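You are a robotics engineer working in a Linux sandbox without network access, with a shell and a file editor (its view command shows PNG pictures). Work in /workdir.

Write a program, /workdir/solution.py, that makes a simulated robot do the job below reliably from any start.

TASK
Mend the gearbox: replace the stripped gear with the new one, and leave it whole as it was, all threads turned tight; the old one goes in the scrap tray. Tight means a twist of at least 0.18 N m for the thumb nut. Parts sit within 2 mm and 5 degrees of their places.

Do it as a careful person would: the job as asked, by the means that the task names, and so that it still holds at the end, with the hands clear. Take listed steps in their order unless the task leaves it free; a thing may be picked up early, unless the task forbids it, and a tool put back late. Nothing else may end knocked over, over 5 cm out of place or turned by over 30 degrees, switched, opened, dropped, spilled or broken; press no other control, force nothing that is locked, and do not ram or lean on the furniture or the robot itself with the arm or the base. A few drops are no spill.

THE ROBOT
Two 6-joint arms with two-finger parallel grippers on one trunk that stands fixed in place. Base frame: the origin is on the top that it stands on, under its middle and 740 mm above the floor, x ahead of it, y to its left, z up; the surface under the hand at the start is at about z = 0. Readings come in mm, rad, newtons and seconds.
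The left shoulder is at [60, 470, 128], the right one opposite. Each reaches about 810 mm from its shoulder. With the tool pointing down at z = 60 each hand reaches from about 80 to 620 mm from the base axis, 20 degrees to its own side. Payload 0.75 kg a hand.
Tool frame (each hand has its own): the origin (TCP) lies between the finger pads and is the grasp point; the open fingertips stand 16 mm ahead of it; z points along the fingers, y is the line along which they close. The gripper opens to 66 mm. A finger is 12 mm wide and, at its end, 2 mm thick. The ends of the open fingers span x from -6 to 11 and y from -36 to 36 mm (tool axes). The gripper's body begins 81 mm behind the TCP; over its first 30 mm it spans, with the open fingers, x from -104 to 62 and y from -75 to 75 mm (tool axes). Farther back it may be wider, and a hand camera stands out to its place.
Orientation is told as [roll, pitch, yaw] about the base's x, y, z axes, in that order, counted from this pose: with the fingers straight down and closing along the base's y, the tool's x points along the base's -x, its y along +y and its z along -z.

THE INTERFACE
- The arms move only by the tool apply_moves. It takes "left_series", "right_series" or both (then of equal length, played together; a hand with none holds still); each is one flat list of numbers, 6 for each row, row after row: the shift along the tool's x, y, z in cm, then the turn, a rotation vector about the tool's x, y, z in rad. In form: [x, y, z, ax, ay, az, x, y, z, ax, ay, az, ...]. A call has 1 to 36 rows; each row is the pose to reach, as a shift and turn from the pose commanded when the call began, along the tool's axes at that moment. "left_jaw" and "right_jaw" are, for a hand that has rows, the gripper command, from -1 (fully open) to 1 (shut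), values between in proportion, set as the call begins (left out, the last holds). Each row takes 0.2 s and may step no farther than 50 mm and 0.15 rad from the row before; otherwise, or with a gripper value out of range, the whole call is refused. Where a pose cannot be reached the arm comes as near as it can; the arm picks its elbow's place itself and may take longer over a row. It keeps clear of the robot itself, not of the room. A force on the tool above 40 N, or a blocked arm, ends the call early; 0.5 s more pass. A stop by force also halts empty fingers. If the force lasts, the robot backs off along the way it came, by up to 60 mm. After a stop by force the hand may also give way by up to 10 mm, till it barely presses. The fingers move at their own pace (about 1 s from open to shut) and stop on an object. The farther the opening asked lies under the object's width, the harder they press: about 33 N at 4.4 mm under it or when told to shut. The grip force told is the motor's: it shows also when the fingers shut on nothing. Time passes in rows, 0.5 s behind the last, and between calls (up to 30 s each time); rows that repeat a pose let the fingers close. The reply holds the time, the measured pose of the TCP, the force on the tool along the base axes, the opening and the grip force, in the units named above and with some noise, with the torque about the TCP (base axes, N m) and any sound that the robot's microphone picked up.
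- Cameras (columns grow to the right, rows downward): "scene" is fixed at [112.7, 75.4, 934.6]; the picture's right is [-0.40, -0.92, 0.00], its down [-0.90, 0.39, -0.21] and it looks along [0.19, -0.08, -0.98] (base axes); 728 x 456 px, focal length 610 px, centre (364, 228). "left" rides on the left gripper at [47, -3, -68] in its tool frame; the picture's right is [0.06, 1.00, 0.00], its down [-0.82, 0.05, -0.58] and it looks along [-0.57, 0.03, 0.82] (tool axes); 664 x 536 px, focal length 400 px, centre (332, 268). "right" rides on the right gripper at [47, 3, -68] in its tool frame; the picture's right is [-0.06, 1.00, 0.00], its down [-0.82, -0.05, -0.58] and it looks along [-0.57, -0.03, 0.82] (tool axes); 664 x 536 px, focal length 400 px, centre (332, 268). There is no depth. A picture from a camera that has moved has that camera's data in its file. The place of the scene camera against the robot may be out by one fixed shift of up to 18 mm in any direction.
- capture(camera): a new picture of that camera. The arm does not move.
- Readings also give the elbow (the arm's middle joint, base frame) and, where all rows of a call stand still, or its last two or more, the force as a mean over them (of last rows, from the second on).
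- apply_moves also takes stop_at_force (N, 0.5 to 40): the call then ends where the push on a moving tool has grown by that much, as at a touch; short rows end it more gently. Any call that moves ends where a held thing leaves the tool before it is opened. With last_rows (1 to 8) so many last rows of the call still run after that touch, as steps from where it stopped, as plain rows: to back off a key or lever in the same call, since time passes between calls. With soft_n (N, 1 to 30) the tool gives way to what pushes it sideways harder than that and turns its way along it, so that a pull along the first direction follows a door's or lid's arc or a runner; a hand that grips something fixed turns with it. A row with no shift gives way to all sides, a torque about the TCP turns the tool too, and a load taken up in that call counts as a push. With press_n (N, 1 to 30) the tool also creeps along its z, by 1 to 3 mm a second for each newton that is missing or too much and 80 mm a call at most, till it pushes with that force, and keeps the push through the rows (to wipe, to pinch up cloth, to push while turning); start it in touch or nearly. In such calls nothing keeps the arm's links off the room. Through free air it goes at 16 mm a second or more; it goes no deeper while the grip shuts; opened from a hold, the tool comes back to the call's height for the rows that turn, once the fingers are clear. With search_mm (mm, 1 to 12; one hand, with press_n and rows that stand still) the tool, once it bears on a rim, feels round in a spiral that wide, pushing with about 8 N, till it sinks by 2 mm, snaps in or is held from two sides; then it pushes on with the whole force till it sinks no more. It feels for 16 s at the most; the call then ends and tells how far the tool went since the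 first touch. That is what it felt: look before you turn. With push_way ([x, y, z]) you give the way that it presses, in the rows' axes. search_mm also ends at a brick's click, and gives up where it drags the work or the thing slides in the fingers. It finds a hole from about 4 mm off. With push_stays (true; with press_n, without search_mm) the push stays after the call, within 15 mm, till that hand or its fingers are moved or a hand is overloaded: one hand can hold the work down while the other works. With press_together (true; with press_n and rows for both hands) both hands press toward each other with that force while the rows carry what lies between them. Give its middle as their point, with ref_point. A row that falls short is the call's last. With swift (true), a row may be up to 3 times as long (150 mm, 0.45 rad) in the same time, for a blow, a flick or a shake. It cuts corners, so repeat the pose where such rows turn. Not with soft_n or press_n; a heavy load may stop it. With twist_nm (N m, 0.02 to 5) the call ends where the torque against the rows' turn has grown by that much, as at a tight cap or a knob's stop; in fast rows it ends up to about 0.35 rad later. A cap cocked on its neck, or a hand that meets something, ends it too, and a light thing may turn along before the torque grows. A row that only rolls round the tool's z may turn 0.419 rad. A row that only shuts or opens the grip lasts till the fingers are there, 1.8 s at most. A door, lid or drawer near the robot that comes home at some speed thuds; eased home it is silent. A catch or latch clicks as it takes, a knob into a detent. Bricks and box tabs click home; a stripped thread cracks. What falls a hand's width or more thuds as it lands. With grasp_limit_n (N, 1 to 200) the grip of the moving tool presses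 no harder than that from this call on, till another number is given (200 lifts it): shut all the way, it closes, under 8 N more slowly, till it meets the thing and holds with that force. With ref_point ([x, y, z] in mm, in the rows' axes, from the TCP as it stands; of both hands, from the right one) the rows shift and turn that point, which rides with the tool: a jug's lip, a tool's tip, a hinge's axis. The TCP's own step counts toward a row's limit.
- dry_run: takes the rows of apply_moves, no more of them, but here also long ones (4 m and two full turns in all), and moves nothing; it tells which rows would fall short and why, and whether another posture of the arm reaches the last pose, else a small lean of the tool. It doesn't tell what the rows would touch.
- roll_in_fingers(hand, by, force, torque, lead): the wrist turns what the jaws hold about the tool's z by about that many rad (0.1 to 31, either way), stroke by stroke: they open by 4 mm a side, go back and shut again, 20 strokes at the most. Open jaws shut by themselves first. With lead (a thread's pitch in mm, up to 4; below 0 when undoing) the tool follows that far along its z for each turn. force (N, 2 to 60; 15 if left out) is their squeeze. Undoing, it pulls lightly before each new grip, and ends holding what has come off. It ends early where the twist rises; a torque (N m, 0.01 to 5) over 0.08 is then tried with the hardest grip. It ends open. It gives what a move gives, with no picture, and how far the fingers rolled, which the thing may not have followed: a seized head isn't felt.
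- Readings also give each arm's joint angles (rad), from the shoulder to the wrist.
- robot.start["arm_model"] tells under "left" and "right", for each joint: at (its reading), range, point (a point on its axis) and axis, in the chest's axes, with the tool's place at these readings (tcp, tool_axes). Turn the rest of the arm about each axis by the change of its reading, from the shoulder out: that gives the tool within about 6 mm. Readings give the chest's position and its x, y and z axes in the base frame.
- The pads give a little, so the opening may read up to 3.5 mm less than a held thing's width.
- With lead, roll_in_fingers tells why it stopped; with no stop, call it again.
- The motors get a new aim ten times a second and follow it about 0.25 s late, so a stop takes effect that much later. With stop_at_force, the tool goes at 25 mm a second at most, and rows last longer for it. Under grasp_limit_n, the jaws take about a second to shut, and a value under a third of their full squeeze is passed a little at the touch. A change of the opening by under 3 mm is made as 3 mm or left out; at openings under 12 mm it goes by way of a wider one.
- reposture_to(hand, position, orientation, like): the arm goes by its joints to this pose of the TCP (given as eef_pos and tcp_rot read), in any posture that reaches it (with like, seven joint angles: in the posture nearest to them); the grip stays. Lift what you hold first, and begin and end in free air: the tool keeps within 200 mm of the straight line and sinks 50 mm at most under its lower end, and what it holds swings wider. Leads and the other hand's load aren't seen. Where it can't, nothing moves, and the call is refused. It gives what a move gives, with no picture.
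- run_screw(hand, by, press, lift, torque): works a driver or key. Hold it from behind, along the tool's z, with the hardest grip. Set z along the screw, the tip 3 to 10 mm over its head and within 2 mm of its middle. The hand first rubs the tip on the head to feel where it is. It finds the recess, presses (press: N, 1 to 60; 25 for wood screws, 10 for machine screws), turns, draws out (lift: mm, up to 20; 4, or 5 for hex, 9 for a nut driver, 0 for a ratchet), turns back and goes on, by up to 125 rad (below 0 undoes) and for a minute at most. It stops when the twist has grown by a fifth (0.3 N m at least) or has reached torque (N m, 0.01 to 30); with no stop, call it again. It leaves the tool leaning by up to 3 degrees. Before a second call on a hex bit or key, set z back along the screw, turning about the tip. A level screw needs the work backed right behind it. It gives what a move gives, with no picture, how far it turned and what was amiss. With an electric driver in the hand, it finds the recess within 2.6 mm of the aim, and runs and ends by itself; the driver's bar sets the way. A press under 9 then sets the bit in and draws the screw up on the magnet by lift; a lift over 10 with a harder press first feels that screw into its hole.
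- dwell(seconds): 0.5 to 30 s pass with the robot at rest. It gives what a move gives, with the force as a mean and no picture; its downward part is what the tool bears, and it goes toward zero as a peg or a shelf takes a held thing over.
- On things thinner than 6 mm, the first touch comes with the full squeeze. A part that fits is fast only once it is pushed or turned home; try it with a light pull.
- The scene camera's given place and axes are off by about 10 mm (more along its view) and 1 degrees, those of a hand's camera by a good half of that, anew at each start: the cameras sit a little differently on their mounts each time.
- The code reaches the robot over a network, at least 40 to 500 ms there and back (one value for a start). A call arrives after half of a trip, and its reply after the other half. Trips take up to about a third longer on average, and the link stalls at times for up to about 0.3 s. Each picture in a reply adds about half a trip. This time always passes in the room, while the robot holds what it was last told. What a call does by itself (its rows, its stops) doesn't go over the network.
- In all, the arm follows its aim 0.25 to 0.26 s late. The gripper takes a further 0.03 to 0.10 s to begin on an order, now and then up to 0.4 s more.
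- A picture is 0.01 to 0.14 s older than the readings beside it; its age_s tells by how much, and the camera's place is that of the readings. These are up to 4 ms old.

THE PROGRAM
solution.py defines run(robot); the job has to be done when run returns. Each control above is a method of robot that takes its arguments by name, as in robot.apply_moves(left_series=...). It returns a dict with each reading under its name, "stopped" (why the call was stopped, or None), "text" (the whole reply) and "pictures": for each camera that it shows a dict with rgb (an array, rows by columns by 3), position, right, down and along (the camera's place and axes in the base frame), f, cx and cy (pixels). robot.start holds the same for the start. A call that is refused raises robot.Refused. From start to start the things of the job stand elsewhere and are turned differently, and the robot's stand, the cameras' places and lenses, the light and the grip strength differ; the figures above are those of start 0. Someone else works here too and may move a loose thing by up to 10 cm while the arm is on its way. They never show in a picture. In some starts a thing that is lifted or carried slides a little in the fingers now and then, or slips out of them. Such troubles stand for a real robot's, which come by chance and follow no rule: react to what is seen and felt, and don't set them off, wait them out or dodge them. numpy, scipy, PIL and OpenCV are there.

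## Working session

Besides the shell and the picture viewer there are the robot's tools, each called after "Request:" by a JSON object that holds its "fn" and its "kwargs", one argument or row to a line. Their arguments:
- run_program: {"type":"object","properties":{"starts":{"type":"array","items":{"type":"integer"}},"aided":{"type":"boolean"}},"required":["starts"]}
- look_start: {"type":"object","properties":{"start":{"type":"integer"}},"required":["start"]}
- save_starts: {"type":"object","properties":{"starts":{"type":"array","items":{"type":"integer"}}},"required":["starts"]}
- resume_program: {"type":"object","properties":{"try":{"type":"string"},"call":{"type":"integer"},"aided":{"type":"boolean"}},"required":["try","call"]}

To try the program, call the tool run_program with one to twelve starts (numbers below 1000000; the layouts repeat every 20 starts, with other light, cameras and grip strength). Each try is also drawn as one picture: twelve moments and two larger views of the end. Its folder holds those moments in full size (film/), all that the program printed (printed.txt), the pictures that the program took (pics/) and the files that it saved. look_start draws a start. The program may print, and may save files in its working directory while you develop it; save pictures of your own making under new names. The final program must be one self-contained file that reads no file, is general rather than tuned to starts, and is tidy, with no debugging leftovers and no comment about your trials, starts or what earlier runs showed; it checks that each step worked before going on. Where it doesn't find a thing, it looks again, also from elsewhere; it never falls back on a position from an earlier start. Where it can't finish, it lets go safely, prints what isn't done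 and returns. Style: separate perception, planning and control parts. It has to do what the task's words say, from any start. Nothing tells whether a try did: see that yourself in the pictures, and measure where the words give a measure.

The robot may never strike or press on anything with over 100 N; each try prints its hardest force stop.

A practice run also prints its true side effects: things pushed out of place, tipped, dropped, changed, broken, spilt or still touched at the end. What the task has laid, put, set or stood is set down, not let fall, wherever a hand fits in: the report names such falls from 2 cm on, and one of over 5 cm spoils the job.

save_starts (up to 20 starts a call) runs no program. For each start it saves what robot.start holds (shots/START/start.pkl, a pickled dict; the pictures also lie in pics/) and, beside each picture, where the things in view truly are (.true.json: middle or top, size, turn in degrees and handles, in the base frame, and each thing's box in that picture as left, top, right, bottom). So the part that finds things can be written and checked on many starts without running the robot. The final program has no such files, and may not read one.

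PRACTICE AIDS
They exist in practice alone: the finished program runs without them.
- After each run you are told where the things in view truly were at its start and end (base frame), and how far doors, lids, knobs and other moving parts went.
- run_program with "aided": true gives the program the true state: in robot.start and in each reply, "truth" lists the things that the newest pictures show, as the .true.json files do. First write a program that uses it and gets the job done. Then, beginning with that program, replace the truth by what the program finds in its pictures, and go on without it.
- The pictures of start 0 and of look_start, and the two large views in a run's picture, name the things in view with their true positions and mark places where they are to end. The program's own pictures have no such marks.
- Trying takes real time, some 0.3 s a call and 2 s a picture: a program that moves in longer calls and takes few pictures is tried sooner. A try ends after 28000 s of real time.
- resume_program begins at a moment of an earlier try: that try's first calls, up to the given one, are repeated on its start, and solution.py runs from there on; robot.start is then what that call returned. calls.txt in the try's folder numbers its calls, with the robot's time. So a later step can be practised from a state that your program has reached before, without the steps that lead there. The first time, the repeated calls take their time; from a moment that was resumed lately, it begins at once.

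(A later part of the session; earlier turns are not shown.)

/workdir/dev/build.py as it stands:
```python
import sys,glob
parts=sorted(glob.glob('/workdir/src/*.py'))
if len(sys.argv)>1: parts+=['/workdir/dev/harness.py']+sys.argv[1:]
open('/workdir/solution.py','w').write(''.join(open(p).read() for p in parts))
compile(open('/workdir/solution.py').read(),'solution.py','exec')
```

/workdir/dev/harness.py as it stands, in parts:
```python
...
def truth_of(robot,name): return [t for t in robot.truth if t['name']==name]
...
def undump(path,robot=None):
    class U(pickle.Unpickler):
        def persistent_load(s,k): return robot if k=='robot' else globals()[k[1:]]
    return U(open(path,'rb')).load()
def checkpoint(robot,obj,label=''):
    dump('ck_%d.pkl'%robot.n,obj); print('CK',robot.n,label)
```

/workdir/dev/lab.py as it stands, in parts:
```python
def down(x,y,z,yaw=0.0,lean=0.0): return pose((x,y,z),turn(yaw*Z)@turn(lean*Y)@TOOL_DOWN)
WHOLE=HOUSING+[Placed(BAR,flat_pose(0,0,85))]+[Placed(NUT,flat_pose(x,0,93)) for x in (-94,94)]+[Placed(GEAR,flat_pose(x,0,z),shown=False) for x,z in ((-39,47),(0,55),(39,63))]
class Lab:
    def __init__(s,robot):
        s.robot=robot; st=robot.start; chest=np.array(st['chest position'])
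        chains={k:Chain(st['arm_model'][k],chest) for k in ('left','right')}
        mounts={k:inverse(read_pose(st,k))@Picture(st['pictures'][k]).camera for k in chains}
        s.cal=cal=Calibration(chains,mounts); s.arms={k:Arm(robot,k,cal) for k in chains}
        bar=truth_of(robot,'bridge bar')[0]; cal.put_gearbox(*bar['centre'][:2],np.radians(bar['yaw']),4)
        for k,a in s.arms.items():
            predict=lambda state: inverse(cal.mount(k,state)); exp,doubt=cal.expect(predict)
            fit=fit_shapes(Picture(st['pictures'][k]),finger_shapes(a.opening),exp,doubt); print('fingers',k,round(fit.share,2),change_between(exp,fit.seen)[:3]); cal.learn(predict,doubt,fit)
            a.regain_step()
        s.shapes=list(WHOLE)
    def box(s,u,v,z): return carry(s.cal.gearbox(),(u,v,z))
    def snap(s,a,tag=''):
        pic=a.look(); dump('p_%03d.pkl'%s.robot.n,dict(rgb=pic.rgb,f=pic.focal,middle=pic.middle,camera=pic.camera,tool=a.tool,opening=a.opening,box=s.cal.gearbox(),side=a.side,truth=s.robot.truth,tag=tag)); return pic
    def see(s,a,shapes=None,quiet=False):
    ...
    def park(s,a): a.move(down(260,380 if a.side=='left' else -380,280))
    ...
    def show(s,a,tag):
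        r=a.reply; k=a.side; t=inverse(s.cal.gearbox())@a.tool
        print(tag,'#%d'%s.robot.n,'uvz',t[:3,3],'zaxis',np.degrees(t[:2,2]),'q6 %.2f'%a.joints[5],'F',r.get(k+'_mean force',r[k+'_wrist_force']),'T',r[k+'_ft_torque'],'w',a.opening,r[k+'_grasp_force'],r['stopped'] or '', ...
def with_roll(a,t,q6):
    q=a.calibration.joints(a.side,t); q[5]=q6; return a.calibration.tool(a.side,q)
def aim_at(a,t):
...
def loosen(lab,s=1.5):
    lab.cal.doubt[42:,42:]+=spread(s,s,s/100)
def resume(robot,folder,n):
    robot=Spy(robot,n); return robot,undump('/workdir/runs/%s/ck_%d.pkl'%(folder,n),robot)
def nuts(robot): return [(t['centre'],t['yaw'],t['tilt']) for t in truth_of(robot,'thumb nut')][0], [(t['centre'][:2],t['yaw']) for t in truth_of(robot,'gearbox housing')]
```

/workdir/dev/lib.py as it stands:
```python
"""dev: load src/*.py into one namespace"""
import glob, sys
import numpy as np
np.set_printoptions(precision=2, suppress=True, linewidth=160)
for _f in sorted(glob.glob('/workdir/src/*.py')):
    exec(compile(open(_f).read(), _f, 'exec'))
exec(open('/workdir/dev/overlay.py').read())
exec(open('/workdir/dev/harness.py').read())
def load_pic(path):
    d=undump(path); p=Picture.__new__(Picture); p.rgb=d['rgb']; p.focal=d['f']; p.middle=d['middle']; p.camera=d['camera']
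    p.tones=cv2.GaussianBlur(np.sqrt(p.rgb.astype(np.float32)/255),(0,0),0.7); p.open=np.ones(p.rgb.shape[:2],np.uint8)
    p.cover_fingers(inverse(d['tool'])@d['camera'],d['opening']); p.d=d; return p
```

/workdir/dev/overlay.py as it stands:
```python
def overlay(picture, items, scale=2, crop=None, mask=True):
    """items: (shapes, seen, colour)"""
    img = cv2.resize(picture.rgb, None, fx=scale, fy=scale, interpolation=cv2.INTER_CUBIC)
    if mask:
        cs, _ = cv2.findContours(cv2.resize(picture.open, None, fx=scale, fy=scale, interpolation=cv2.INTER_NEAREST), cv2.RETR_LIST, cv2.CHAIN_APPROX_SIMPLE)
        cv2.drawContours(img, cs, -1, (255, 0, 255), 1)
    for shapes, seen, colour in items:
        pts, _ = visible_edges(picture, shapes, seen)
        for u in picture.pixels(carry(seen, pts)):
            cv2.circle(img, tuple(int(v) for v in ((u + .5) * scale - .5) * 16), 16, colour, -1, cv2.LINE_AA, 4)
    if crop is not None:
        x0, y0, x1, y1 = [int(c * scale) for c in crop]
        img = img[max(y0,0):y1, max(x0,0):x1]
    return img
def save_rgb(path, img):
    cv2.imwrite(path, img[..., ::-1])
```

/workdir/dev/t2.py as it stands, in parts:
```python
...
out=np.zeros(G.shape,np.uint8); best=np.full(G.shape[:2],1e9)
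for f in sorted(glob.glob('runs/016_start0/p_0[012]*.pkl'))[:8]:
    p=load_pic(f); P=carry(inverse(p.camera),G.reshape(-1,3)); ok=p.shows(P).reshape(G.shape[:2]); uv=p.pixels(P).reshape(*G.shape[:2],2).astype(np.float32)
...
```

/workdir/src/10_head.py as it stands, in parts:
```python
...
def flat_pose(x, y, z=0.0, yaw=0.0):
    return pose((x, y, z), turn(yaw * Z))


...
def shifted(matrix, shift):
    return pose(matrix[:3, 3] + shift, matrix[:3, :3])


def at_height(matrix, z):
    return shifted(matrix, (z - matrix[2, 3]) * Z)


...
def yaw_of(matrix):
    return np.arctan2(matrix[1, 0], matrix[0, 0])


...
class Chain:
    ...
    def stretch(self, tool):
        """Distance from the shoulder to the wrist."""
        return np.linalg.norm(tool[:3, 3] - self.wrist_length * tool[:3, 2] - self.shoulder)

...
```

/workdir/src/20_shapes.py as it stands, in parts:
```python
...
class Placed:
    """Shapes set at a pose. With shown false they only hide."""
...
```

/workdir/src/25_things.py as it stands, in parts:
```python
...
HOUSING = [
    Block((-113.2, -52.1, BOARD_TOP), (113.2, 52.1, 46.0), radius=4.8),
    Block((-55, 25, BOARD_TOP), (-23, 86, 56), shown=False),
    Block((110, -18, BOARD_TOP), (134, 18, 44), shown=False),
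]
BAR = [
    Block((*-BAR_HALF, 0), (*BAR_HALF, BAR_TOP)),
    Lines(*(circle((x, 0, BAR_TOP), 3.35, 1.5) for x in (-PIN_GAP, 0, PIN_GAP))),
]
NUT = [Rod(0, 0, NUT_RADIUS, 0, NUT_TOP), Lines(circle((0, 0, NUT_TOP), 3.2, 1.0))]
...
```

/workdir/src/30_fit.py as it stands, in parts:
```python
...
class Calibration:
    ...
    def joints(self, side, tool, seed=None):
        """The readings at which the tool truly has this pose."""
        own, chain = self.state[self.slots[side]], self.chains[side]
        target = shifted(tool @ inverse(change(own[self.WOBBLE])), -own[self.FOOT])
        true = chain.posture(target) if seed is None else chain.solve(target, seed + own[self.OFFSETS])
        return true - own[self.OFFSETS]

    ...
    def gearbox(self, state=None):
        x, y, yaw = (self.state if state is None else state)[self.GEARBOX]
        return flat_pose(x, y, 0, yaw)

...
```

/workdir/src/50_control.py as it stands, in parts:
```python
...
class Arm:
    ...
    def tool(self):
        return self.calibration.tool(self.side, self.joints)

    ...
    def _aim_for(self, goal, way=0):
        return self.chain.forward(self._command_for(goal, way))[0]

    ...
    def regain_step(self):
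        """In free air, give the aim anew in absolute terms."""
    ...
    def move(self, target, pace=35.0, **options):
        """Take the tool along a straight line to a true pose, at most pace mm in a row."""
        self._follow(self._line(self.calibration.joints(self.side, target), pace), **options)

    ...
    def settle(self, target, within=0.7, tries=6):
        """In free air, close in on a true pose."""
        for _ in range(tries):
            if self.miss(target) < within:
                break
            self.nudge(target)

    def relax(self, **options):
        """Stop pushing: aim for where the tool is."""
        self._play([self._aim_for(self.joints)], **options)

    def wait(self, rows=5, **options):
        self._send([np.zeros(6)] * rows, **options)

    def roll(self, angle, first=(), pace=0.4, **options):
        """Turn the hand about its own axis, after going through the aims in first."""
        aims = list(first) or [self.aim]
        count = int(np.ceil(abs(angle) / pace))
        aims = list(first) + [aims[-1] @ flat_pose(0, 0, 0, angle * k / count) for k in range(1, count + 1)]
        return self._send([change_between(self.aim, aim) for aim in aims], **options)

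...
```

View /workdir/start0/pics/000_scene.png

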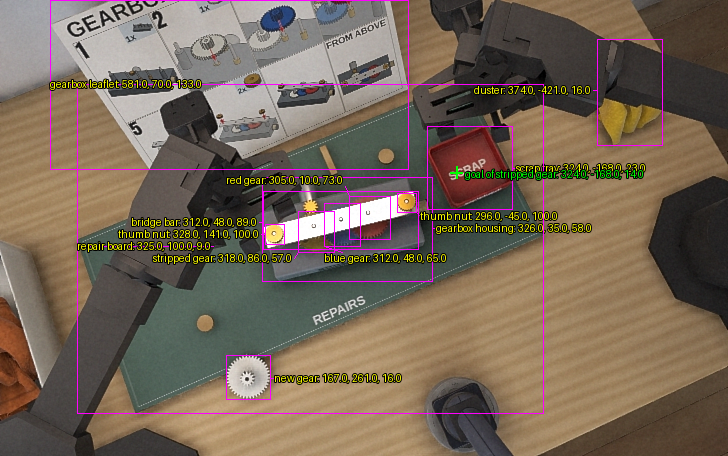

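```bash
cd /workdir; cat >> dev/lab.py <<'EOF'
def tr(robot,name): return [(t['centre'],t['yaw'],t['tilt']) for t in truth_of(robot,name)]
def goto(lab,a,t,via=None,**kw):
    if via is not None:
        if a.tool[2,3]<via-1: a.move(at_height(a.tool,via),pace=25)
        a.move(at_height(t,via),**kw); kw={}
    a.move(t,pace=15,**kw)
def putdown(lab,a,x,y,z,yaw,opening=45,via=150):
    t=down(x,y,z,yaw); goto(lab,a,at_height(t,z+15),via); a.move(at_height(t,z-2),pace=4,free=False); lab.show(a,'put')
    a.relax(); a.wait(4,opening=opening); a.regain_step() if not a.in_step else None; a.move(at_height(t,via),pace=20)
EOF
cat > dev/x6.py <<'EOF'
def run(robot):
    robot,lab=resume(robot,'016_start0',97); L,R=lab.arms['left'],lab.arms['right']
    putdown(lab,L,330,230,10+21,0); lab.snap(L); print(tr(robot,'thumb nut')); lab.park(L)
    lab.shapes=HOUSING+[Placed(BAR,flat_pose(0,0,85)),Placed(NUT,flat_pose(94,0,93))]+WHOLE[-3:]
    loosen(lab,3); a=R; n=lab.box(94,0,0)
    t=with_roll(a,down(n[0],n[1],170),-2.9); a.move(t,opening=38); lab.see(a); n=lab.box(94,0,0)
    t=with_roll(a,down(n[0],n[1],135),-2.9); a.move(t); a.settle(t); lab.see(a); n=lab.box(94,0,0)
    t=with_roll(a,down(n[0],n[1],113),-2.9); a.move(t,pace=10); a.settle(t); lab.show(a,'at nut')
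    for k in range(8):
        if k:
            a.relax(); a.roll(5.8,first=[a.aim]*3,opening=34)
            t=with_roll(a,down(n[0],n[1],113+k),-2.9); a.settle(t,within=1)
        a.roll(-5.8,first=[a._aim_for(a.joints)]*4,opening=0,grasp_limit_n=200)
    a.move(shifted(a.tool,25*Z),pace=8,free=False); lab.show(a,'lifted'); lab.snap(a); print(tr(robot,'thumb nut'),tr(robot,'gearbox housing'))
    putdown(lab,a,220,-150,10+21,0); lab.park(a)
    checkpoint(robot,lab,'nuts off')
    lab.shapes=HOUSING+[Placed(BAR,flat_pose(0,0,85))]+WHOLE[-3:]
    a=L; loosen(lab,3); c=lab.box(0,0,0); yaw=yaw_of(lab.cal.gearbox())
    a.move(down(c[0],c[1]+20,190,yaw),opening=48); lab.see(a); c=lab.box(0,0,0); yaw=yaw_of(lab.cal.gearbox())
    t=down(c[0],c[1],125,yaw); print('stretch',a.chain.stretch(t)); a.move(t); a.settle(t); lab.see(a); c=lab.box(0,0,0); yaw=yaw_of(lab.cal.gearbox())
    t=down(c[0],c[1],96,yaw); a.move(t,pace=10); a.settle(t); lab.see(a); lab.show(a,'at bar')
    a.relax(opening=0); a.wait(4); lab.show(a,'shut'); checkpoint(robot,lab,'bar held')
    for dz in (4,4,4,6,8,20):
        a.move(shifted(a.tool,dz*Z),pace=4,free=False); lab.snap(a); lab.show(a,'lift'); print(tr(robot,'bridge bar'),tr(robot,'gearbox housing'))
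    checkpoint(robot,lab,'bar lifted')
    putdown(lab,a,210,100,10+14,-np.pi/2,opening=48); lab.snap(a); print(tr(robot,'bridge bar'))
    checkpoint(robot,lab,'bar off')
    lab.shapes=HOUSING+WHOLE[-3:]
    for u,v,z,yw,ln in ((-60,-20,150,0,.5),(0,-20,150,0,.5),(-100,0,140,-1.7,.5),(-40,0,130,-1.7,0)):
        p=lab.box(u,v,z); a.move(down(*p,yw,-ln),rest=2,opening=66); lab.see(a)
    checkpoint(robot,lab,'looked')
EOF
python3 dev/build.py dev/lab.py dev/x6.py
```

```text
(no output)
```

Request:
{"fn": "resume_program", "kwargs": {
  "try": "016_start0",
  "call": 97,
  "aided": true
}}

```text
start 0: the program crashed; ended at 229 s after 27 calls; force stops 0; side effects: none; picture: runs/018_start0/film.png
truly, at the start (base frame, mm): gearbox housing middle [326.0, 35.0, 58.0], turned -100.0 degrees; new gear middle [167.0, 261.0, 16.0], turned -119.0 degrees; blue gear middle [312.0, 48.0, 65.0], turned -100.0 degrees; red gear middle [305.0, 10.0, 73.0], turned -100.0 degrees; bridge bar middle [312.0, 48.0, 89.0], turned -100.0 degrees; thumb nut middle [328.0, 141.0, 100.0], turned -100.0 degrees; thumb nut middle [296.0, -45.0, 100.0], turned -100.0 degrees; stripped gear middle [318.0, 86.0, 57.0], turned -100.0 degrees; scrap top [324.0, -168.0, 14.0], turned -90.0 degrees; scrap tray middle [324.0, -168.0, 23.0], turned -90.0 degrees; repair board middle [325.0, 100.0, 9.0], turned -90.0 degrees; gearbox leaflet middle [581.0, 70.0, 133.0], turned -89.0 degrees; duster middle [374.0, -421.0, 16.0], its own corners [[296.0, -471.0, 1.0], [269.0, -395.0, 10.0], [463.0, -411.0, 1.0], [377.0, -510.0, 4.0]], 30% lying open
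truly, at the end (base frame, mm): gearbox housing middle [325.0, 36.0, 58.0], turned -99.0 degrees; new gear middle [167.0, 261.0, 16.0], turned -119.0 degrees; blue gear middle [310.0, 49.0, 65.0], turned -99.0 degrees; red gear middle [304.0, 10.0, 73.0], turned -99.0 degrees; bridge bar middle [310.0, 49.0, 89.0], turned -99.0 degrees; thumb nut middle [336.0, 232.0, 17.0], turned -109.0 degrees; thumb nut middle [296.0, -44.0, 100.0], turned -90.0 degrees; stripped gear middle [316.0, 87.0, 57.0], turned -99.0 degrees; scrap tray middle [324.0, -168.0, 23.0], turned -90.0 degrees; repair board middle [325.0, 100.0, 9.0], turned -90.0 degrees; gearbox leaflet middle [581.0, 70.0, 133.0], turned -89.0 degrees; orange club t-shirt middle [350.0, 613.0, 39.0], its own corners (two of the hem, then the upper outer ends) [[355.0, 694.0, 6.0], [373.0, 618.0, 5.0], [252.0, 597.0, 5.0], [423.0, 674.0, 7.0]], the middle of its top edge [298.0, 521.0, 6.0], 17% lying open; laundry tub middle [340.0, 622.0, 45.0], turned 180.0 degrees; duster middle [374.0, -421.0, 16.0], its own corners [[296.0, -471.0, 1.0], [269.0, -395.0, 10.0], [463.0, -411.0, 1.0], [377.0, -510.0, 4.0]], 30% lying open
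put #101 uvz [-185.41   -8.56   32.15] zaxis [0.2 0. ] q6 0.71 F [-2.5, 0.5, 14.7] T [0.25, 0.16, 0.06] w 23.3 33.3  []
[([336.0, 232.0, 17.0], -109.0, 0), ([296.0, -44.0, 100.0], -99.0, 0)]
see 109 right 0.92 n206 c3.3 [ 0.17 -2.76 -0.48 -0.1   0.1   1.09]
see 112 right 0.89 n196 c0.3 [-0.03  0.   -0.01 -0.06  0.01  0.01]
at nut #114 uvz [ 93.65  -0.53 113.9 ] zaxis [ 0.   -0.05] q6 -2.90 F [0.72, 1.57, 1.12] T [0.04, -0.05, -0.04] w 38.1 0.1  []
Traceback (most recent call last):
  File "solution.py", line 852, in run
    a.roll(-5.8,first=[a._aim_for(a.joints)]*4,opening=0,grasp_limit_n=200)
    ~~~~~~^^^^^^^^^^^^^^^^^^^^^^^^^^^^^^^^^^^^^^^^^^^^^^^^^^^^^^^^^^^^^^^^^
  File "solution.py", line 727, in roll
    return self._send([change_between(self.aim, aim) for aim in aims], **options)
           ~~~~~~~~~~^^^^^^^^^^^^^^^^^^^^^^^^^^^^^^^^^^^^^^^^^^^^^^^^^^^^^^^^^^^^
  File "solution.py", line 646, in _send
    self._read(self.robot.apply_moves(**order))
               ~~~~~~~~~~~~~~~~~~~~~~^^^^^^^^^
  File "solution.py", line 749, in call
    try: r=f(**kw)
           ~^^^^^^
Refused: row 1 steps farther than a row can; nothing moved
```

```bash
cd /workdir; tail -n 22 runs/018_start0/replies.txt | cut -c1-420
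```

```text
#114 apply_moves {'right_series': '3 rows last [-0.10083, 0.04307, -0.30552, -0.00133, 0.00246, -0.00089]'}
   t: 214.9 | eef_pos: [290.7, -38.8, 115.4] | tcp_rot: [-0.043, 0.031, -2.327] | wrist_force: [0.5, 1.7, 1.9] | mean force: [0.72, 1.57, 1.12] | ft_torque: [0.04, -0.05, -0.04] | gripper_width: 38.1 | grasp_force: 0.1 | joint angles: [1.065, 0.457, 0.0, 1.3, 0.035, 1.342, -2.901]
#115 apply_moves {'right_series': '19 rows last [0.21473, -0.09586, -0.29471, 0.00603, 0.00713, 0.48325]', 'grasp_limit_n': 200, 'right_jaw': 1.0}
   t: 216.4 | eef_pos: [291.2, -39.1, 115.2] | tcp_rot: [-0.033, 0.038, -2.173] | wrist_force: [-0.9, -2.6, 0.1] | ft_torque: [0.17, 0.12, -0.14] | gripper_width: 23.7 | grasp_force: 33.5 | joint angles: [1.066, 0.457, 0.0, 1.3, 0.03, 1.342, -3.051] | right hand out of reach, approached as far as the arm can: row 5 (row 5: joint 6 at its end (1 is at the shoulder); short by 1.0 mm and 0.227 rad)
#116 apply_moves {'right_series': '5 rows last [0.03779, 0.04589, 0.01784, -0.00434, 0.00227, -0.63724]'}
   t: 217.2 | eef_pos: [291.2, -39.1, 115.2] | tcp_rot: [-0.033, 0.038, -2.171] | wrist_force: [-0.2, -1.8, 0.1] | ft_torque: [0.21, 0.12, -0.09] | gripper_width: 23.7 | grasp_force: 33.0 | joint angles: [1.066, 0.457, 0.0, 1.3, 0.03, 1.342, -3.053] | right hand out of reach, approached as far as the arm can: row 1 (row 1: joint 6 at its end (1 is at the shoulder); short by 1.0 mm and 0.122 rad)
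#117 apply_moves {'right_series': '18 rows last [0.0, 0.0, 0.0, -0.0, -0.0, -0.48319]', 'right_jaw': -0.030303030303030276}
   t: 221.6 | eef_pos: [288.5, -38.2, 115.9] | tcp_rot: [-0.01, 0.046, -1.658] | wrist_force: [-0.9, -2.8, 0.0] | ft_torque: [-0.01, -0.03, 0.08] | gripper_width: 33.7 | grasp_force: 0.0 | joint angles: [1.073, 0.457, 0.0, 1.299, 0.028, 1.347, 2.724]
#118 apply_moves {'right_series': '7 rows last [-0.04526, 0.01097, -0.07517, 0.00503, -0.00258, 0.64864]'}
   t: 222.7 | eef_pos: [288.7, -37.7, 115.9] | tcp_rot: [-0.024, 0.042, -1.97] | wrist_force: [0.8, 1.6, -0.5] | ft_torque: [-0.08, 0.02, 0.21] | gripper_width: 33.7 | grasp_force: 0.0 | joint angles: [1.073, 0.459, 0.0, 1.299, 0.03, 1.344, 3.035] | right hand out of reach, approached as far as the arm can: row 3 (row 3: joint 6 at its end (1 is at the shoulder); short by 1.0 mm and 0.07 rad)
#119 apply_moves {'right_series': '3 rows last [0.02667, 0.24234, -0.00676, 0.00061, -0.00334, 0.00603]'}
   t: 223.9 | eef_pos: [289.4, -39.1, 117.3] | tcp_rot: [-0.024, 0.037, -1.972] | wrist_force: [-2.6, -5.3, 0.0] | mean force: [-2.1, -4.38, -0.95] | ft_torque: [0.09, -0.04, 0.29] | gripper_width: 33.7 | grasp_force: 0.0 | joint angles: [1.07, 0.457, 0.0, 1.293, 0.03, 1.354, 3.035]
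#120 apply_moves {'right_series': '3 rows last [-0.08785, -0.02748, 0.26396, -0.0138, 0.00361, -0.00297]'}
   t: 225.1 | eef_pos: [291.4, -38.3, 116.7] | tcp_rot: [-0.018, 0.045, -1.972] | wrist_force: [1.3, 1.0, 1.4] | mean force: [1.15, 1.3, 1.08] | ft_torque: [-0.06, 0.04, 0.24] | gripper_width: 33.7 | grasp_force: 0.0 | joint angles: [1.07, 0.459, 0.0, 1.295, 0.023, 1.344, 3.035]
#121 apply_moves {'right_series': '3 rows last [-0.08964, -0.00447, 0.06713, 0.00201, -0.00453, 0.00052]'}
   t: 226.2 | eef_pos: [290.9, -39.2, 114.1] | tcp_rot: [-0.019, 0.042, -1.972] | wrist_force: [1.2, 0.5, 1.5] | mean force: [1.5, 1.97, 0.85] | ft_torque: [-0.01, -0.01, 0.27] | gripper_width: 33.7 | grasp_force: 0.0 | joint angles: [1.07, 0.459, 0.0, 1.304, 0.023, 1.339, 3.035]
#122 apply_moves {'right_series': '3 rows last [0.38368, -0.1179, -0.52326, 0.00438, 0.01331, -0.00031]'}
   t: 227.4 | eef_pos: [291.3, -38.5, 116.6] | tcp_rot: [-0.018, 0.042, -1.972] | wrist_force: [-1.0, -2.5, -1.2] | mean force: [-0.99, -3.99, -1.18] | ft_torque: [-0.04, -0.04, 0.26] | gripper_width: 33.7 | grasp_force: 0.1 | joint angles: [1.07, 0.459, 0.0, 1.295, 0.023, 1.346, 3.035]
#123 apply_moves {'right_series': '3 rows last [-0.36764, 0.1136, 0.47047, -0.00502, -0.01452, 0.00024]'}
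   t: 228.5 | eef_pos: [291.2, -38.7, 116.6] | tcp_rot: [-0.019, 0.042, -1.972] | wrist_force: [1.5, 1.8, 0.6] | mean force: [0.73, 0.82, 0.49] | ft_torque: [-0.04, 0.0, 0.26] | gripper_width: 33.7 | grasp_force: 0.0 | joint angles: [1.07, 0.459, 0.0, 1.295, 0.023, 1.347, 3.035]
#124 apply_moves {'right_series': '19 rows last [0.1999, -0.05516, -0.26112, 0.00345, 0.00806, 0.11875]', 'grasp_limit_n': 200, 'right_jaw': 1.0}
REFUSED row 1 steps farther than a row can; nothing moved
```

```bash
cd /workdir; python3 - <<'EOF'
import re
p='dev/lab.py'; s=open(p).read()
s=s.replace("q=a.calibration.joints(a.side,t); q[5]=q6;","q=a.calibration.joints(a.side,t); q[5]=-q6*np.sign(a.chain.axes[5]@a.chain.tool[:3,2]);")
open(p,'w').write(s)
EOF
python3 dev/build.py dev/lab.py dev/x6.py
```

```text
(no output)
```

Request:
{"fn": "resume_program", "kwargs": {
  "try": "016_start0",
  "call": 97,
  "aided": true
}}

```text
start 0: the program ran to its end; ended at 381 s after 103 calls; force stops 0; side effects: none; picture: runs/019_start0/film.png
truly, at the start (base frame, mm): gearbox housing middle [326.0, 35.0, 58.0], turned -100.0 degrees; new gear middle [167.0, 261.0, 16.0], turned -119.0 degrees; blue gear middle [312.0, 48.0, 65.0], turned -100.0 degrees; red gear middle [305.0, 10.0, 73.0], turned -100.0 degrees; bridge bar middle [312.0, 48.0, 89.0], turned -100.0 degrees; thumb nut middle [328.0, 141.0, 100.0], turned -100.0 degrees; thumb nut middle [296.0, -45.0, 100.0], turned -100.0 degrees; stripped gear middle [318.0, 86.0, 57.0], turned -100.0 degrees; scrap top [324.0, -168.0, 14.0], turned -90.0 degrees; scrap tray middle [324.0, -168.0, 23.0], turned -90.0 degrees; repair board middle [325.0, 100.0, 9.0], turned -90.0 degrees; gearbox leaflet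 middle [581.0, 70.0, 133.0], turned -89.0 degrees; duster middle [374.0, -421.0, 16.0], its own corners [[296.0, -471.0, 1.0], [269.0, -395.0, 10.0], [463.0, -411.0, 1.0], [377.0, -510.0, 4.0]], 30% lying open
truly, at the end (base frame, mm): gearbox housing middle [325.0, 36.0, 57.0], turned -99.0 degrees; new gear middle [167.0, 261.0, 16.0], turned -119.0 degrees; blue gear middle [310.0, 49.0, 65.0], turned -99.0 degrees; red gear middle [304.0, 10.0, 73.0], turned -99.0 degrees; bridge bar middle [212.0, 102.0, 14.0], turned -90.0 degrees; thumb nut middle [225.0, -147.0, 17.0], turned 170.0 degrees; stripped gear middle [316.0, 87.0, 57.0], turned -99.0 degrees; scrap top [324.0, -168.0, 14.0], turned -90.0 degrees; repair board middle [325.0, 100.0, 9.0], turned -90.0 degrees; gearbox leaflet middle [581.0, 70.0, 133.0], turned -89.0 degrees; scrap tray middle [324.0, -168.0, 23.0], turned -90.0 degrees; duster middle [374.0, -421.0, 16.0], its own corners [[296.0, -471.0, 1.0], [269.0, -395.0, 10.0], [463.0, -411.0, 1.0], [377.0, -510.0, 4.0]], 30% lying open
-0.16] T [-0.02, -0.03, 0.03] w 38.1 0.1  []
lifted #151 uvz [ 93.47  -0.78 139.07] zaxis [0.76 0.14] q6 -2.88 F [0.5, 1.2, -2.1] T [0.04, -0.06, 0.01] w 23.7 32.6  []
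[([336.0, 231.0, 17.0], -109.0, 0), ([296.0, -44.0, 126.0], 33.0, 0)] [([325.0, 36.0, 58.0], -99.0, 0)]
put #157 uvz [205.75 -54.33  30.63] zaxis [-0.21  0.22] q6 1.04 F [-0.9, 0.2, 9.0] T [-0.1, -0.01, 0.04] w 23.7 32.8  []
CK 161 nuts off
see 163 left 0.97 n289 c0.6 [-1.08  0.14  0.2  -0.05  0.04 -0.07]
stretch 527.7634565490224
see 168 left 0.96 n230 c2.1 [-0.43  0.45 -0.05  0.05  0.09  0.03]
see 170 left 0.95 n223 c2.5 [-0.21  0.25  0.2   0.04  0.01  0.09]
at bar #170 uvz [-0.02 -0.15 96.29] zaxis [0.12 0.03] q6 -0.69 F [-0.1, -0.5, 1.9] T [0.07, 0.03, 0.06] w 48.5 0.0  []
shut #172 uvz [ 0.11  0.29 96.08] zaxis [0.19 0.14] q6 -0.69 F [0.41, -0.69, 1.03] T [0.08, 0.07, -0.03] w 29.6 33.2  []
CK 172 bar held
lift #174 uvz [ 0.42  0.22 97.78] zaxis [0.18 0.14] q6 -0.69 F [-1.5, 2.1, -2.5] T [-0.05, 0.0, 0.01] w 29.6 33.3  []
[([310.0, 48.0, 91.0], -99.0, 0)] [([325.0, 36.0, 58.0], -99.0, 0)]
lift #176 uvz [ 0.35  0.   98.8 ] zaxis [0.07 0.03] q6 -0.69 F [0.1, 0.2, -4.0] T [-0.07, 0.01, -0.02] w 29.6 33.0  []
[([310.0, 49.0, 92.0], -99.0, 0)] [([325.0, 36.0, 58.0], -99.0, 0)]
lift #178 uvz [  0.4    0.31 100.1 ] zaxis [0.07 0.03] q6 -0.69 F [-1.6, 2.4, -3.4] T [-0.08, -0.01, -0.01] w 29.6 33.0  []
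[([310.0, 48.0, 93.0], -99.0, 0)] [([325.0, 36.0, 58.0], -99.0, 0)]
lift #180 uvz [  0.39   0.38 103.41] zaxis [-0.1  -0.09] q6 -0.69 F [-1.1, 1.1, -3.2] T [-0.07, 0.0, 0.0] w 29.6 33.0  []
[([311.0, 48.0, 97.0], -99.0, 0)] [([325.0, 36.0, 58.0], -99.0, 0)]
lift #182 uvz [  0.56   0.49 107.73] zaxis [-0.28 -0.2 ] q6 -0.69 F [-0.4, 2.4, -3.4] T [-0.05, -0.03, -0.01] w 29.6 33.2  []
[([311.0, 48.0, 101.0], -99.0, 0)] [([325.0, 36.0, 58.0], -99.0, 0)]
lift #184 uvz [  1.34   1.04 122.75] zaxis [-0.63 -0.38] q6 -0.69 F [-0.9, 0.1, -4.5] T [-0.08, -0.03, 0.03] w 29.6 32.9  []
[([311.0, 48.0, 116.0], -99.0, 1)] [([325.0, 36.0, 58.0], -99.0, 0)]
CK 184 bar lifted
put #188 uvz [ -38.96 -104.02   25.26] zaxis [0.04 0.09] q6 -0.40 F [-0.8, 1.1, 11.1] T [0.23, 0.13, 0.02] w 29.6 32.6  []
[([212.0, 102.0, 14.0], -90.0, 0)]
CK 192 bar off
see 194 left 0.82 n63 c1.0 [-0.51 -0.46 -0.29 -0.08  0.1   0.02]
see 196 left 0.76 n85 c0.8 [ 0.19 -0.42 -0.16 -0.07 -0.05 -0.02]
see 198 left 0.97 n137 c5.8 [ 0.02  1.36  1.15  0.16 -0.09  0.05]
see 200 left 0.93 n143 c0.6 [-0.14  0.06  0.08  0.02  0.03 -0.08]
CK 200 looked
```

```bash
cd /workdir; python3 - <<'EOF'
exec(open('/workdir/dev/lib.py').read())
ims=[undump('runs/019_start0/p_%d.pkl'%n)['rgb'] for n in (194,196,198,200)]
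save_rgb('/tmp/m.png',np.vstack([np.hstack(ims[:2]),np.hstack(ims[2:])]))
EOF
```

```text
(no output)
```

View /tmp/m.png

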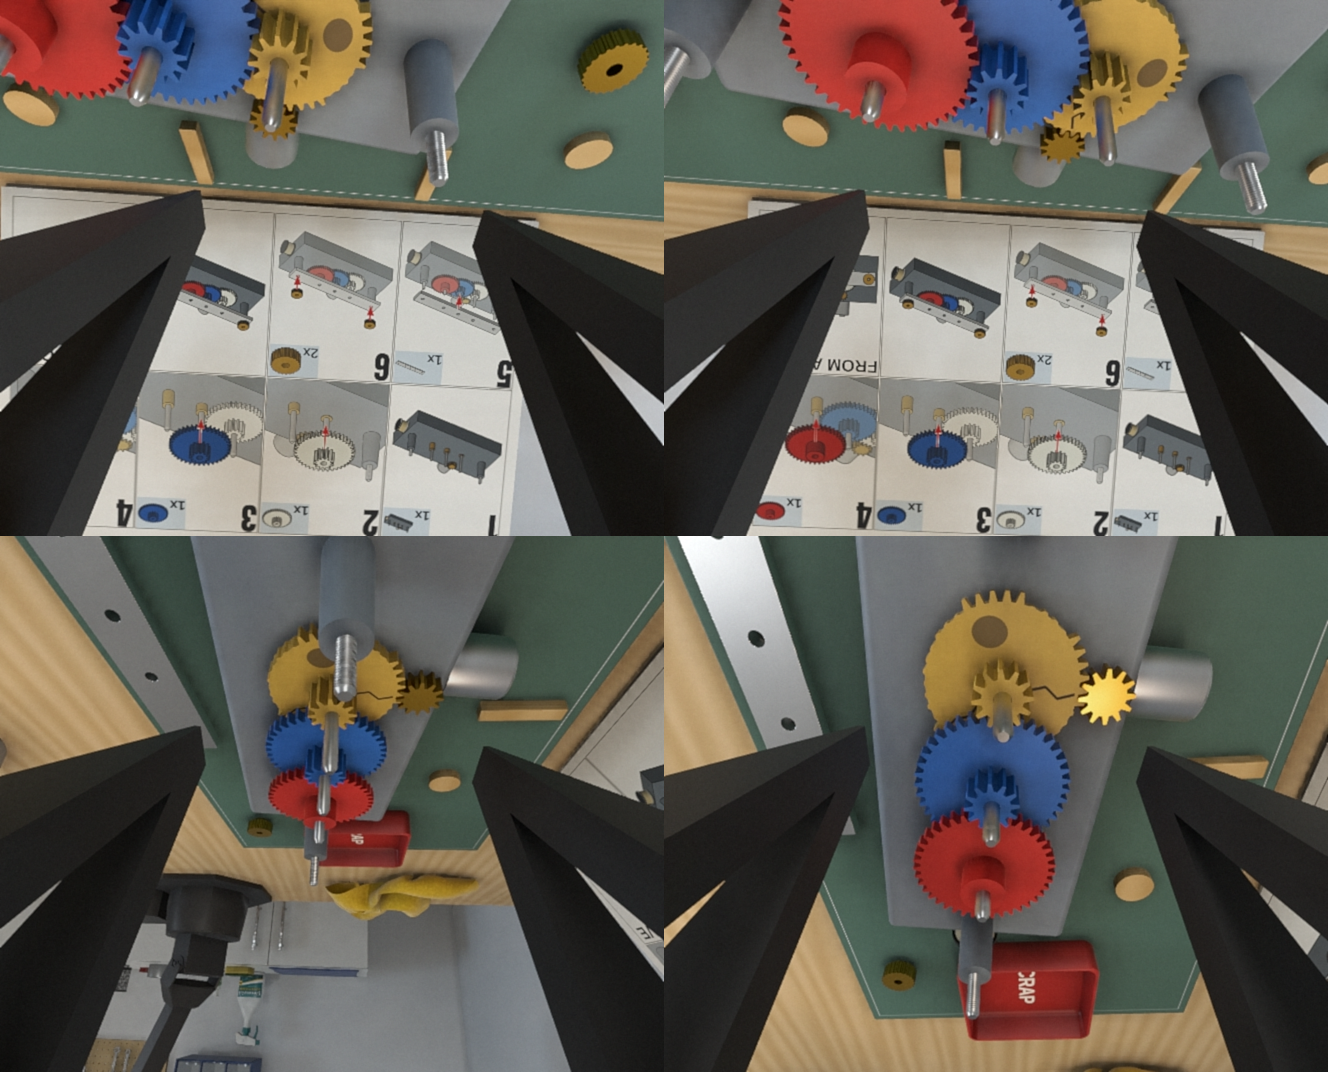

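```bash
cd /workdir; cat > dev/x7.py <<'EOF'
def run(robot):
    robot,lab=resume(robot,'019_start0',200); L,R=lab.arms['left'],lab.arms['right']; a=L
    for k,(name,u,z,spot) in enumerate((('red gear',39,63,(330,380)),('blue gear',0,55,(260,370)),('stripped gear',-39,47,(330,300)))):
        lab.shapes=HOUSING+WHOLE[-3:][:3-k]
        c=lab.box(u,0,0); yaw=yaw_of(lab.cal.gearbox()); goto(lab,a,down(c[0],c[1],z+70,yaw),150,opening=38); lab.see(a)
        c=lab.box(u,0,0); t=down(c[0],c[1],z+24,yaw); a.move(at_height(t,z+40)); a.settle(at_height(t,z+40)); a.move(t,pace=8); a.settle(t); lab.snap(a); lab.show(a,'at '+name)
        a.relax(opening=0); a.wait(4); lab.show(a,'shut'); lab.snap(a); print(tr(robot,name))
        checkpoint(robot,lab,'holding')
        a.move(at_height(t,125),pace=5,free=False); lab.show(a,'up'); lab.snap(a); print(tr(robot,name),tr(robot,'gearbox housing'))
        checkpoint(robot,lab,'lifted')
        putdown(lab,a,*spot,10+24,-1.0,opening=38); lab.snap(a); print(tr(robot,name))
    lab.shapes=list(HOUSING)
    for u,v,z,yw,ln in ((-60,-30,130,0,-.2),(0,-30,130,0,-.2),(-60,-60,150,0,.3),(-100,0,150,-1.7,.1),(-40,0,130,-1.7,0)):
        p=lab.box(u,v,z); a.move(down(*p,yw,ln),rest=2,opening=66); lab.see(a)
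    checkpoint(robot,lab,'bare')
EOF
python3 dev/build.py dev/lab.py dev/x7.py
```

```text
(no output)
```

Request:
{"fn": "resume_program", "kwargs": {
  "try": "019_start0",
  "call": 200,
  "aided": true
}}

```text
start 0: the program ran to its end; ended at 499 s after 83 calls; force stops 0; side effects: none; picture: runs/020_start0/film.png
truly, at the start (base frame, mm): gearbox housing middle [326.0, 35.0, 58.0], turned -100.0 degrees; new gear middle [167.0, 261.0, 16.0], turned -119.0 degrees; blue gear middle [312.0, 48.0, 65.0], turned -100.0 degrees; red gear middle [305.0, 10.0, 73.0], turned -100.0 degrees; bridge bar middle [312.0, 48.0, 89.0], turned -100.0 degrees; thumb nut middle [328.0, 141.0, 100.0], turned -100.0 degrees; thumb nut middle [296.0, -45.0, 100.0], turned -100.0 degrees; stripped gear middle [318.0, 86.0, 57.0], turned -100.0 degrees; scrap top [324.0, -168.0, 14.0], turned -90.0 degrees; scrap tray middle [324.0, -168.0, 23.0], turned -90.0 degrees; repair board middle [325.0, 100.0, 9.0], turned -90.0 degrees; gearbox leaflet middle [581.0, 70.0, 133.0], turned -89.0 degrees; duster middle [374.0, -421.0, 16.0], its own corners [[296.0, -471.0, 1.0], [269.0, -395.0, 10.0], [463.0, -411.0, 1.0], [377.0, -510.0, 4.0]], 30% lying open
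truly, at the end (base frame, mm): gearbox housing middle [325.0, 36.0, 57.0], turned -99.0 degrees; new gear middle [166.0, 261.0, 16.0], turned -119.0 degrees; red gear middle [333.0, 383.0, 20.0], turned -58.0 degrees; bridge bar middle [212.0, 102.0, 14.0], turned -90.0 degrees; thumb nut middle [225.0, -147.0, 17.0], turned 170.0 degrees; stripped gear middle [334.0, 299.0, 20.0], turned -58.0 degrees; scrap top [324.0, -168.0, 14.0], turned -90.0 degrees; repair board middle [325.0, 100.0, 9.0], turned -90.0 degrees; gearbox leaflet middle [581.0, 70.0, 133.0], turned -89.0 degrees; scrap tray middle [324.0, -168.0, 23.0], turned -90.0 degrees; duster middle [374.0, -421.0, 16.0], its own corners [[296.0, -471.0, 1.0], [269.0, -395.0, 10.0], [463.0, -411.0, 1.0], [377.0, -510.0, 4.0]], 30% lying open
-0.02 -0.01 -0.02]
at red gear #214 uvz [39.24 -0.56 86.73] zaxis [-0.04 -0.17] q6 -0.65 F [0.77, -1.16, 0.2] T [0.05, 0.06, 0.0] w 37.7 0.0  []
shut #216 uvz [39.08 -0.18 86.7 ] zaxis [-0.15 -0.05] q6 -0.65 F [0.94, -1.32, 0.03] T [0.06, 0.04, -0.02] w 17.8 33.0  []
[([304.0, 10.0, 73.0], -99.0, 0)]
CK 217 holding
up #218 uvz [ 38.76  -0.23 124.55] zaxis [-0.13  0.15] q6 -0.65 F [0.0, -1.2, -2.0] T [-0.05, 0.01, -0.04] w 17.8 32.9  []
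[([304.0, 11.0, 111.0], -99.0, 0)] [([325.0, 36.0, 58.0], -99.0, 0)]
CK 219 lifted
put #223 uvz [-332.91  -26.27   33.44] zaxis [-0.26 -0.31] q6 -0.69 F [-3.6, -0.3, 12.7] T [0.07, -0.01, -0.05] w 17.8 32.7  []
[([333.0, 383.0, 20.0], -58.0, 0)]
see 230 left 0.89 n79 c0.3 [-0.24 -0.05 -0.01 -0.01  0.06  0.  ]
at blue gear #235 uvz [-0.45 -0.23 78.97] zaxis [ 0.06 -0.08] q6 -0.69 F [-0.6, 0.61, 0.2] T [0.08, 0.0, -0.03] w 37.7 0.1  []
shut #237 uvz [-0.38 -0.01 78.97] zaxis [ 0.12 -0.02] q6 -0.69 F [-0.9, 2.32, 0.28] T [-0.03, -0.04, 0.02] w 15.9 32.9  []
[([310.0, 49.0, 65.0], -98.0, 0)]
CK 238 holding
up #239 uvz [ -1.07  -0.65 118.05] zaxis [-0.43 -0.41] q6 -0.69 F [1.7, -1.0, -2.5] T [-0.07, -0.02, -0.02] w 15.9 32.7  []
[([310.0, 50.0, 104.0], -98.0, 1)] [([325.0, 36.0, 58.0], -99.0, 0)]
CK 240 lifted
put #244 uvz [-312.    -93.42   33.02] zaxis [-0.07  0.07] q6 -0.55 F [-1.0, 1.4, 5.8] T [-0.11, 0.11, -0.05] w 15.9 32.7  []
[([263.0, 371.0, 20.0], -57.0, 0)]
see 251 left 0.91 n89 c0.6 [-0.02  0.28  0.12  0.04  0.    0.01]
at stripped gear #260 uvz [-39.25   0.2   70.63] zaxis [-0.17 -0.04] q6 -0.75 F [-1.39, 2.39, 0.52] T [-0.06, 0.02, -0.06] w 38.1 0.0  []
shut #262 uvz [-39.19   0.41  70.53] zaxis [-0.17  0.02] q6 -0.75 F [1.22, -1.34, 0.21] T [0.06, 0.08, -0.01] w 15.9 33.4  []
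[([316.0, 87.0, 57.0], -99.0, 0)]
CK 263 holding
up #264 uvz [-37.93   0.65 123.6 ] zaxis [-0.22 -0.12] q6 -0.75 F [-0.1, 0.2, -2.2] T [-0.06, -0.04, 0.03] w 15.9 32.9  []
[([316.0, 86.0, 110.0], -99.0, 0)] [([325.0, 36.0, 58.0], -99.0, 0)]
CK 265 lifted
put #269 uvz [-252.08  -13.38   33.56] zaxis [0.13 0.07] q6 -0.46 F [0.0, -0.4, 8.2] T [0.25, 0.06, 0.03] w 15.9 33.5  []
[([334.0, 299.0, 20.0], -58.0, 0)]
see 275 left 0.84 n86 c4.6 [-0.88  0.45 -0.28  0.03  0.07 -0.05]
see 277 left 0.85 n124 c3.7 [-0.06  0.65 -0.25  0.05 -0.   -0.06]
see 279 left 0.93 n139 c0.7 [-0.22  0.29 -0.03  0.03  0.01  0.09]
see 281 left 0.92 n209 c2.2 [ 0.45 -0.25 -0.11 -0.02  0.01 -0.02]
see 283 left 0.92 n140 c0.2 [-0.05 -0.1  -0.02 -0.01  0.01 -0.04]
CK 283 bare
```

```bash
cd /workdir
python3 - <<'EOF'
exec(open('/workdir/dev/lib.py').read())
ims=[undump('runs/020_start0/p_%d.pkl'%n)['rgb'] for n in (275,279,281,283)]
save_rgb('/tmp/m.png',np.vstack([np.hstack(ims[:2]),np.hstack(ims[2:])]))
EOF
ls runs/020_start0/*.pkl | tr '\n' ' ' | sed 's/runs\/020_start0\///g'
```

```text
ck_217.pkl ck_219.pkl ck_238.pkl ck_240.pkl ck_263.pkl ck_265.pkl ck_283.pkl p_204.pkl p_214.pkl p_217.pkl p_219.pkl p_227.pkl p_230.pkl p_235.pkl p_238.pkl p_240.pkl p_248.pkl p_251.pkl p_260.pkl p_263.pkl p_265.pkl p_273.pkl p_275.pkl p_277.pkl p_279.pkl p_281.pkl p_283.pkl 
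```

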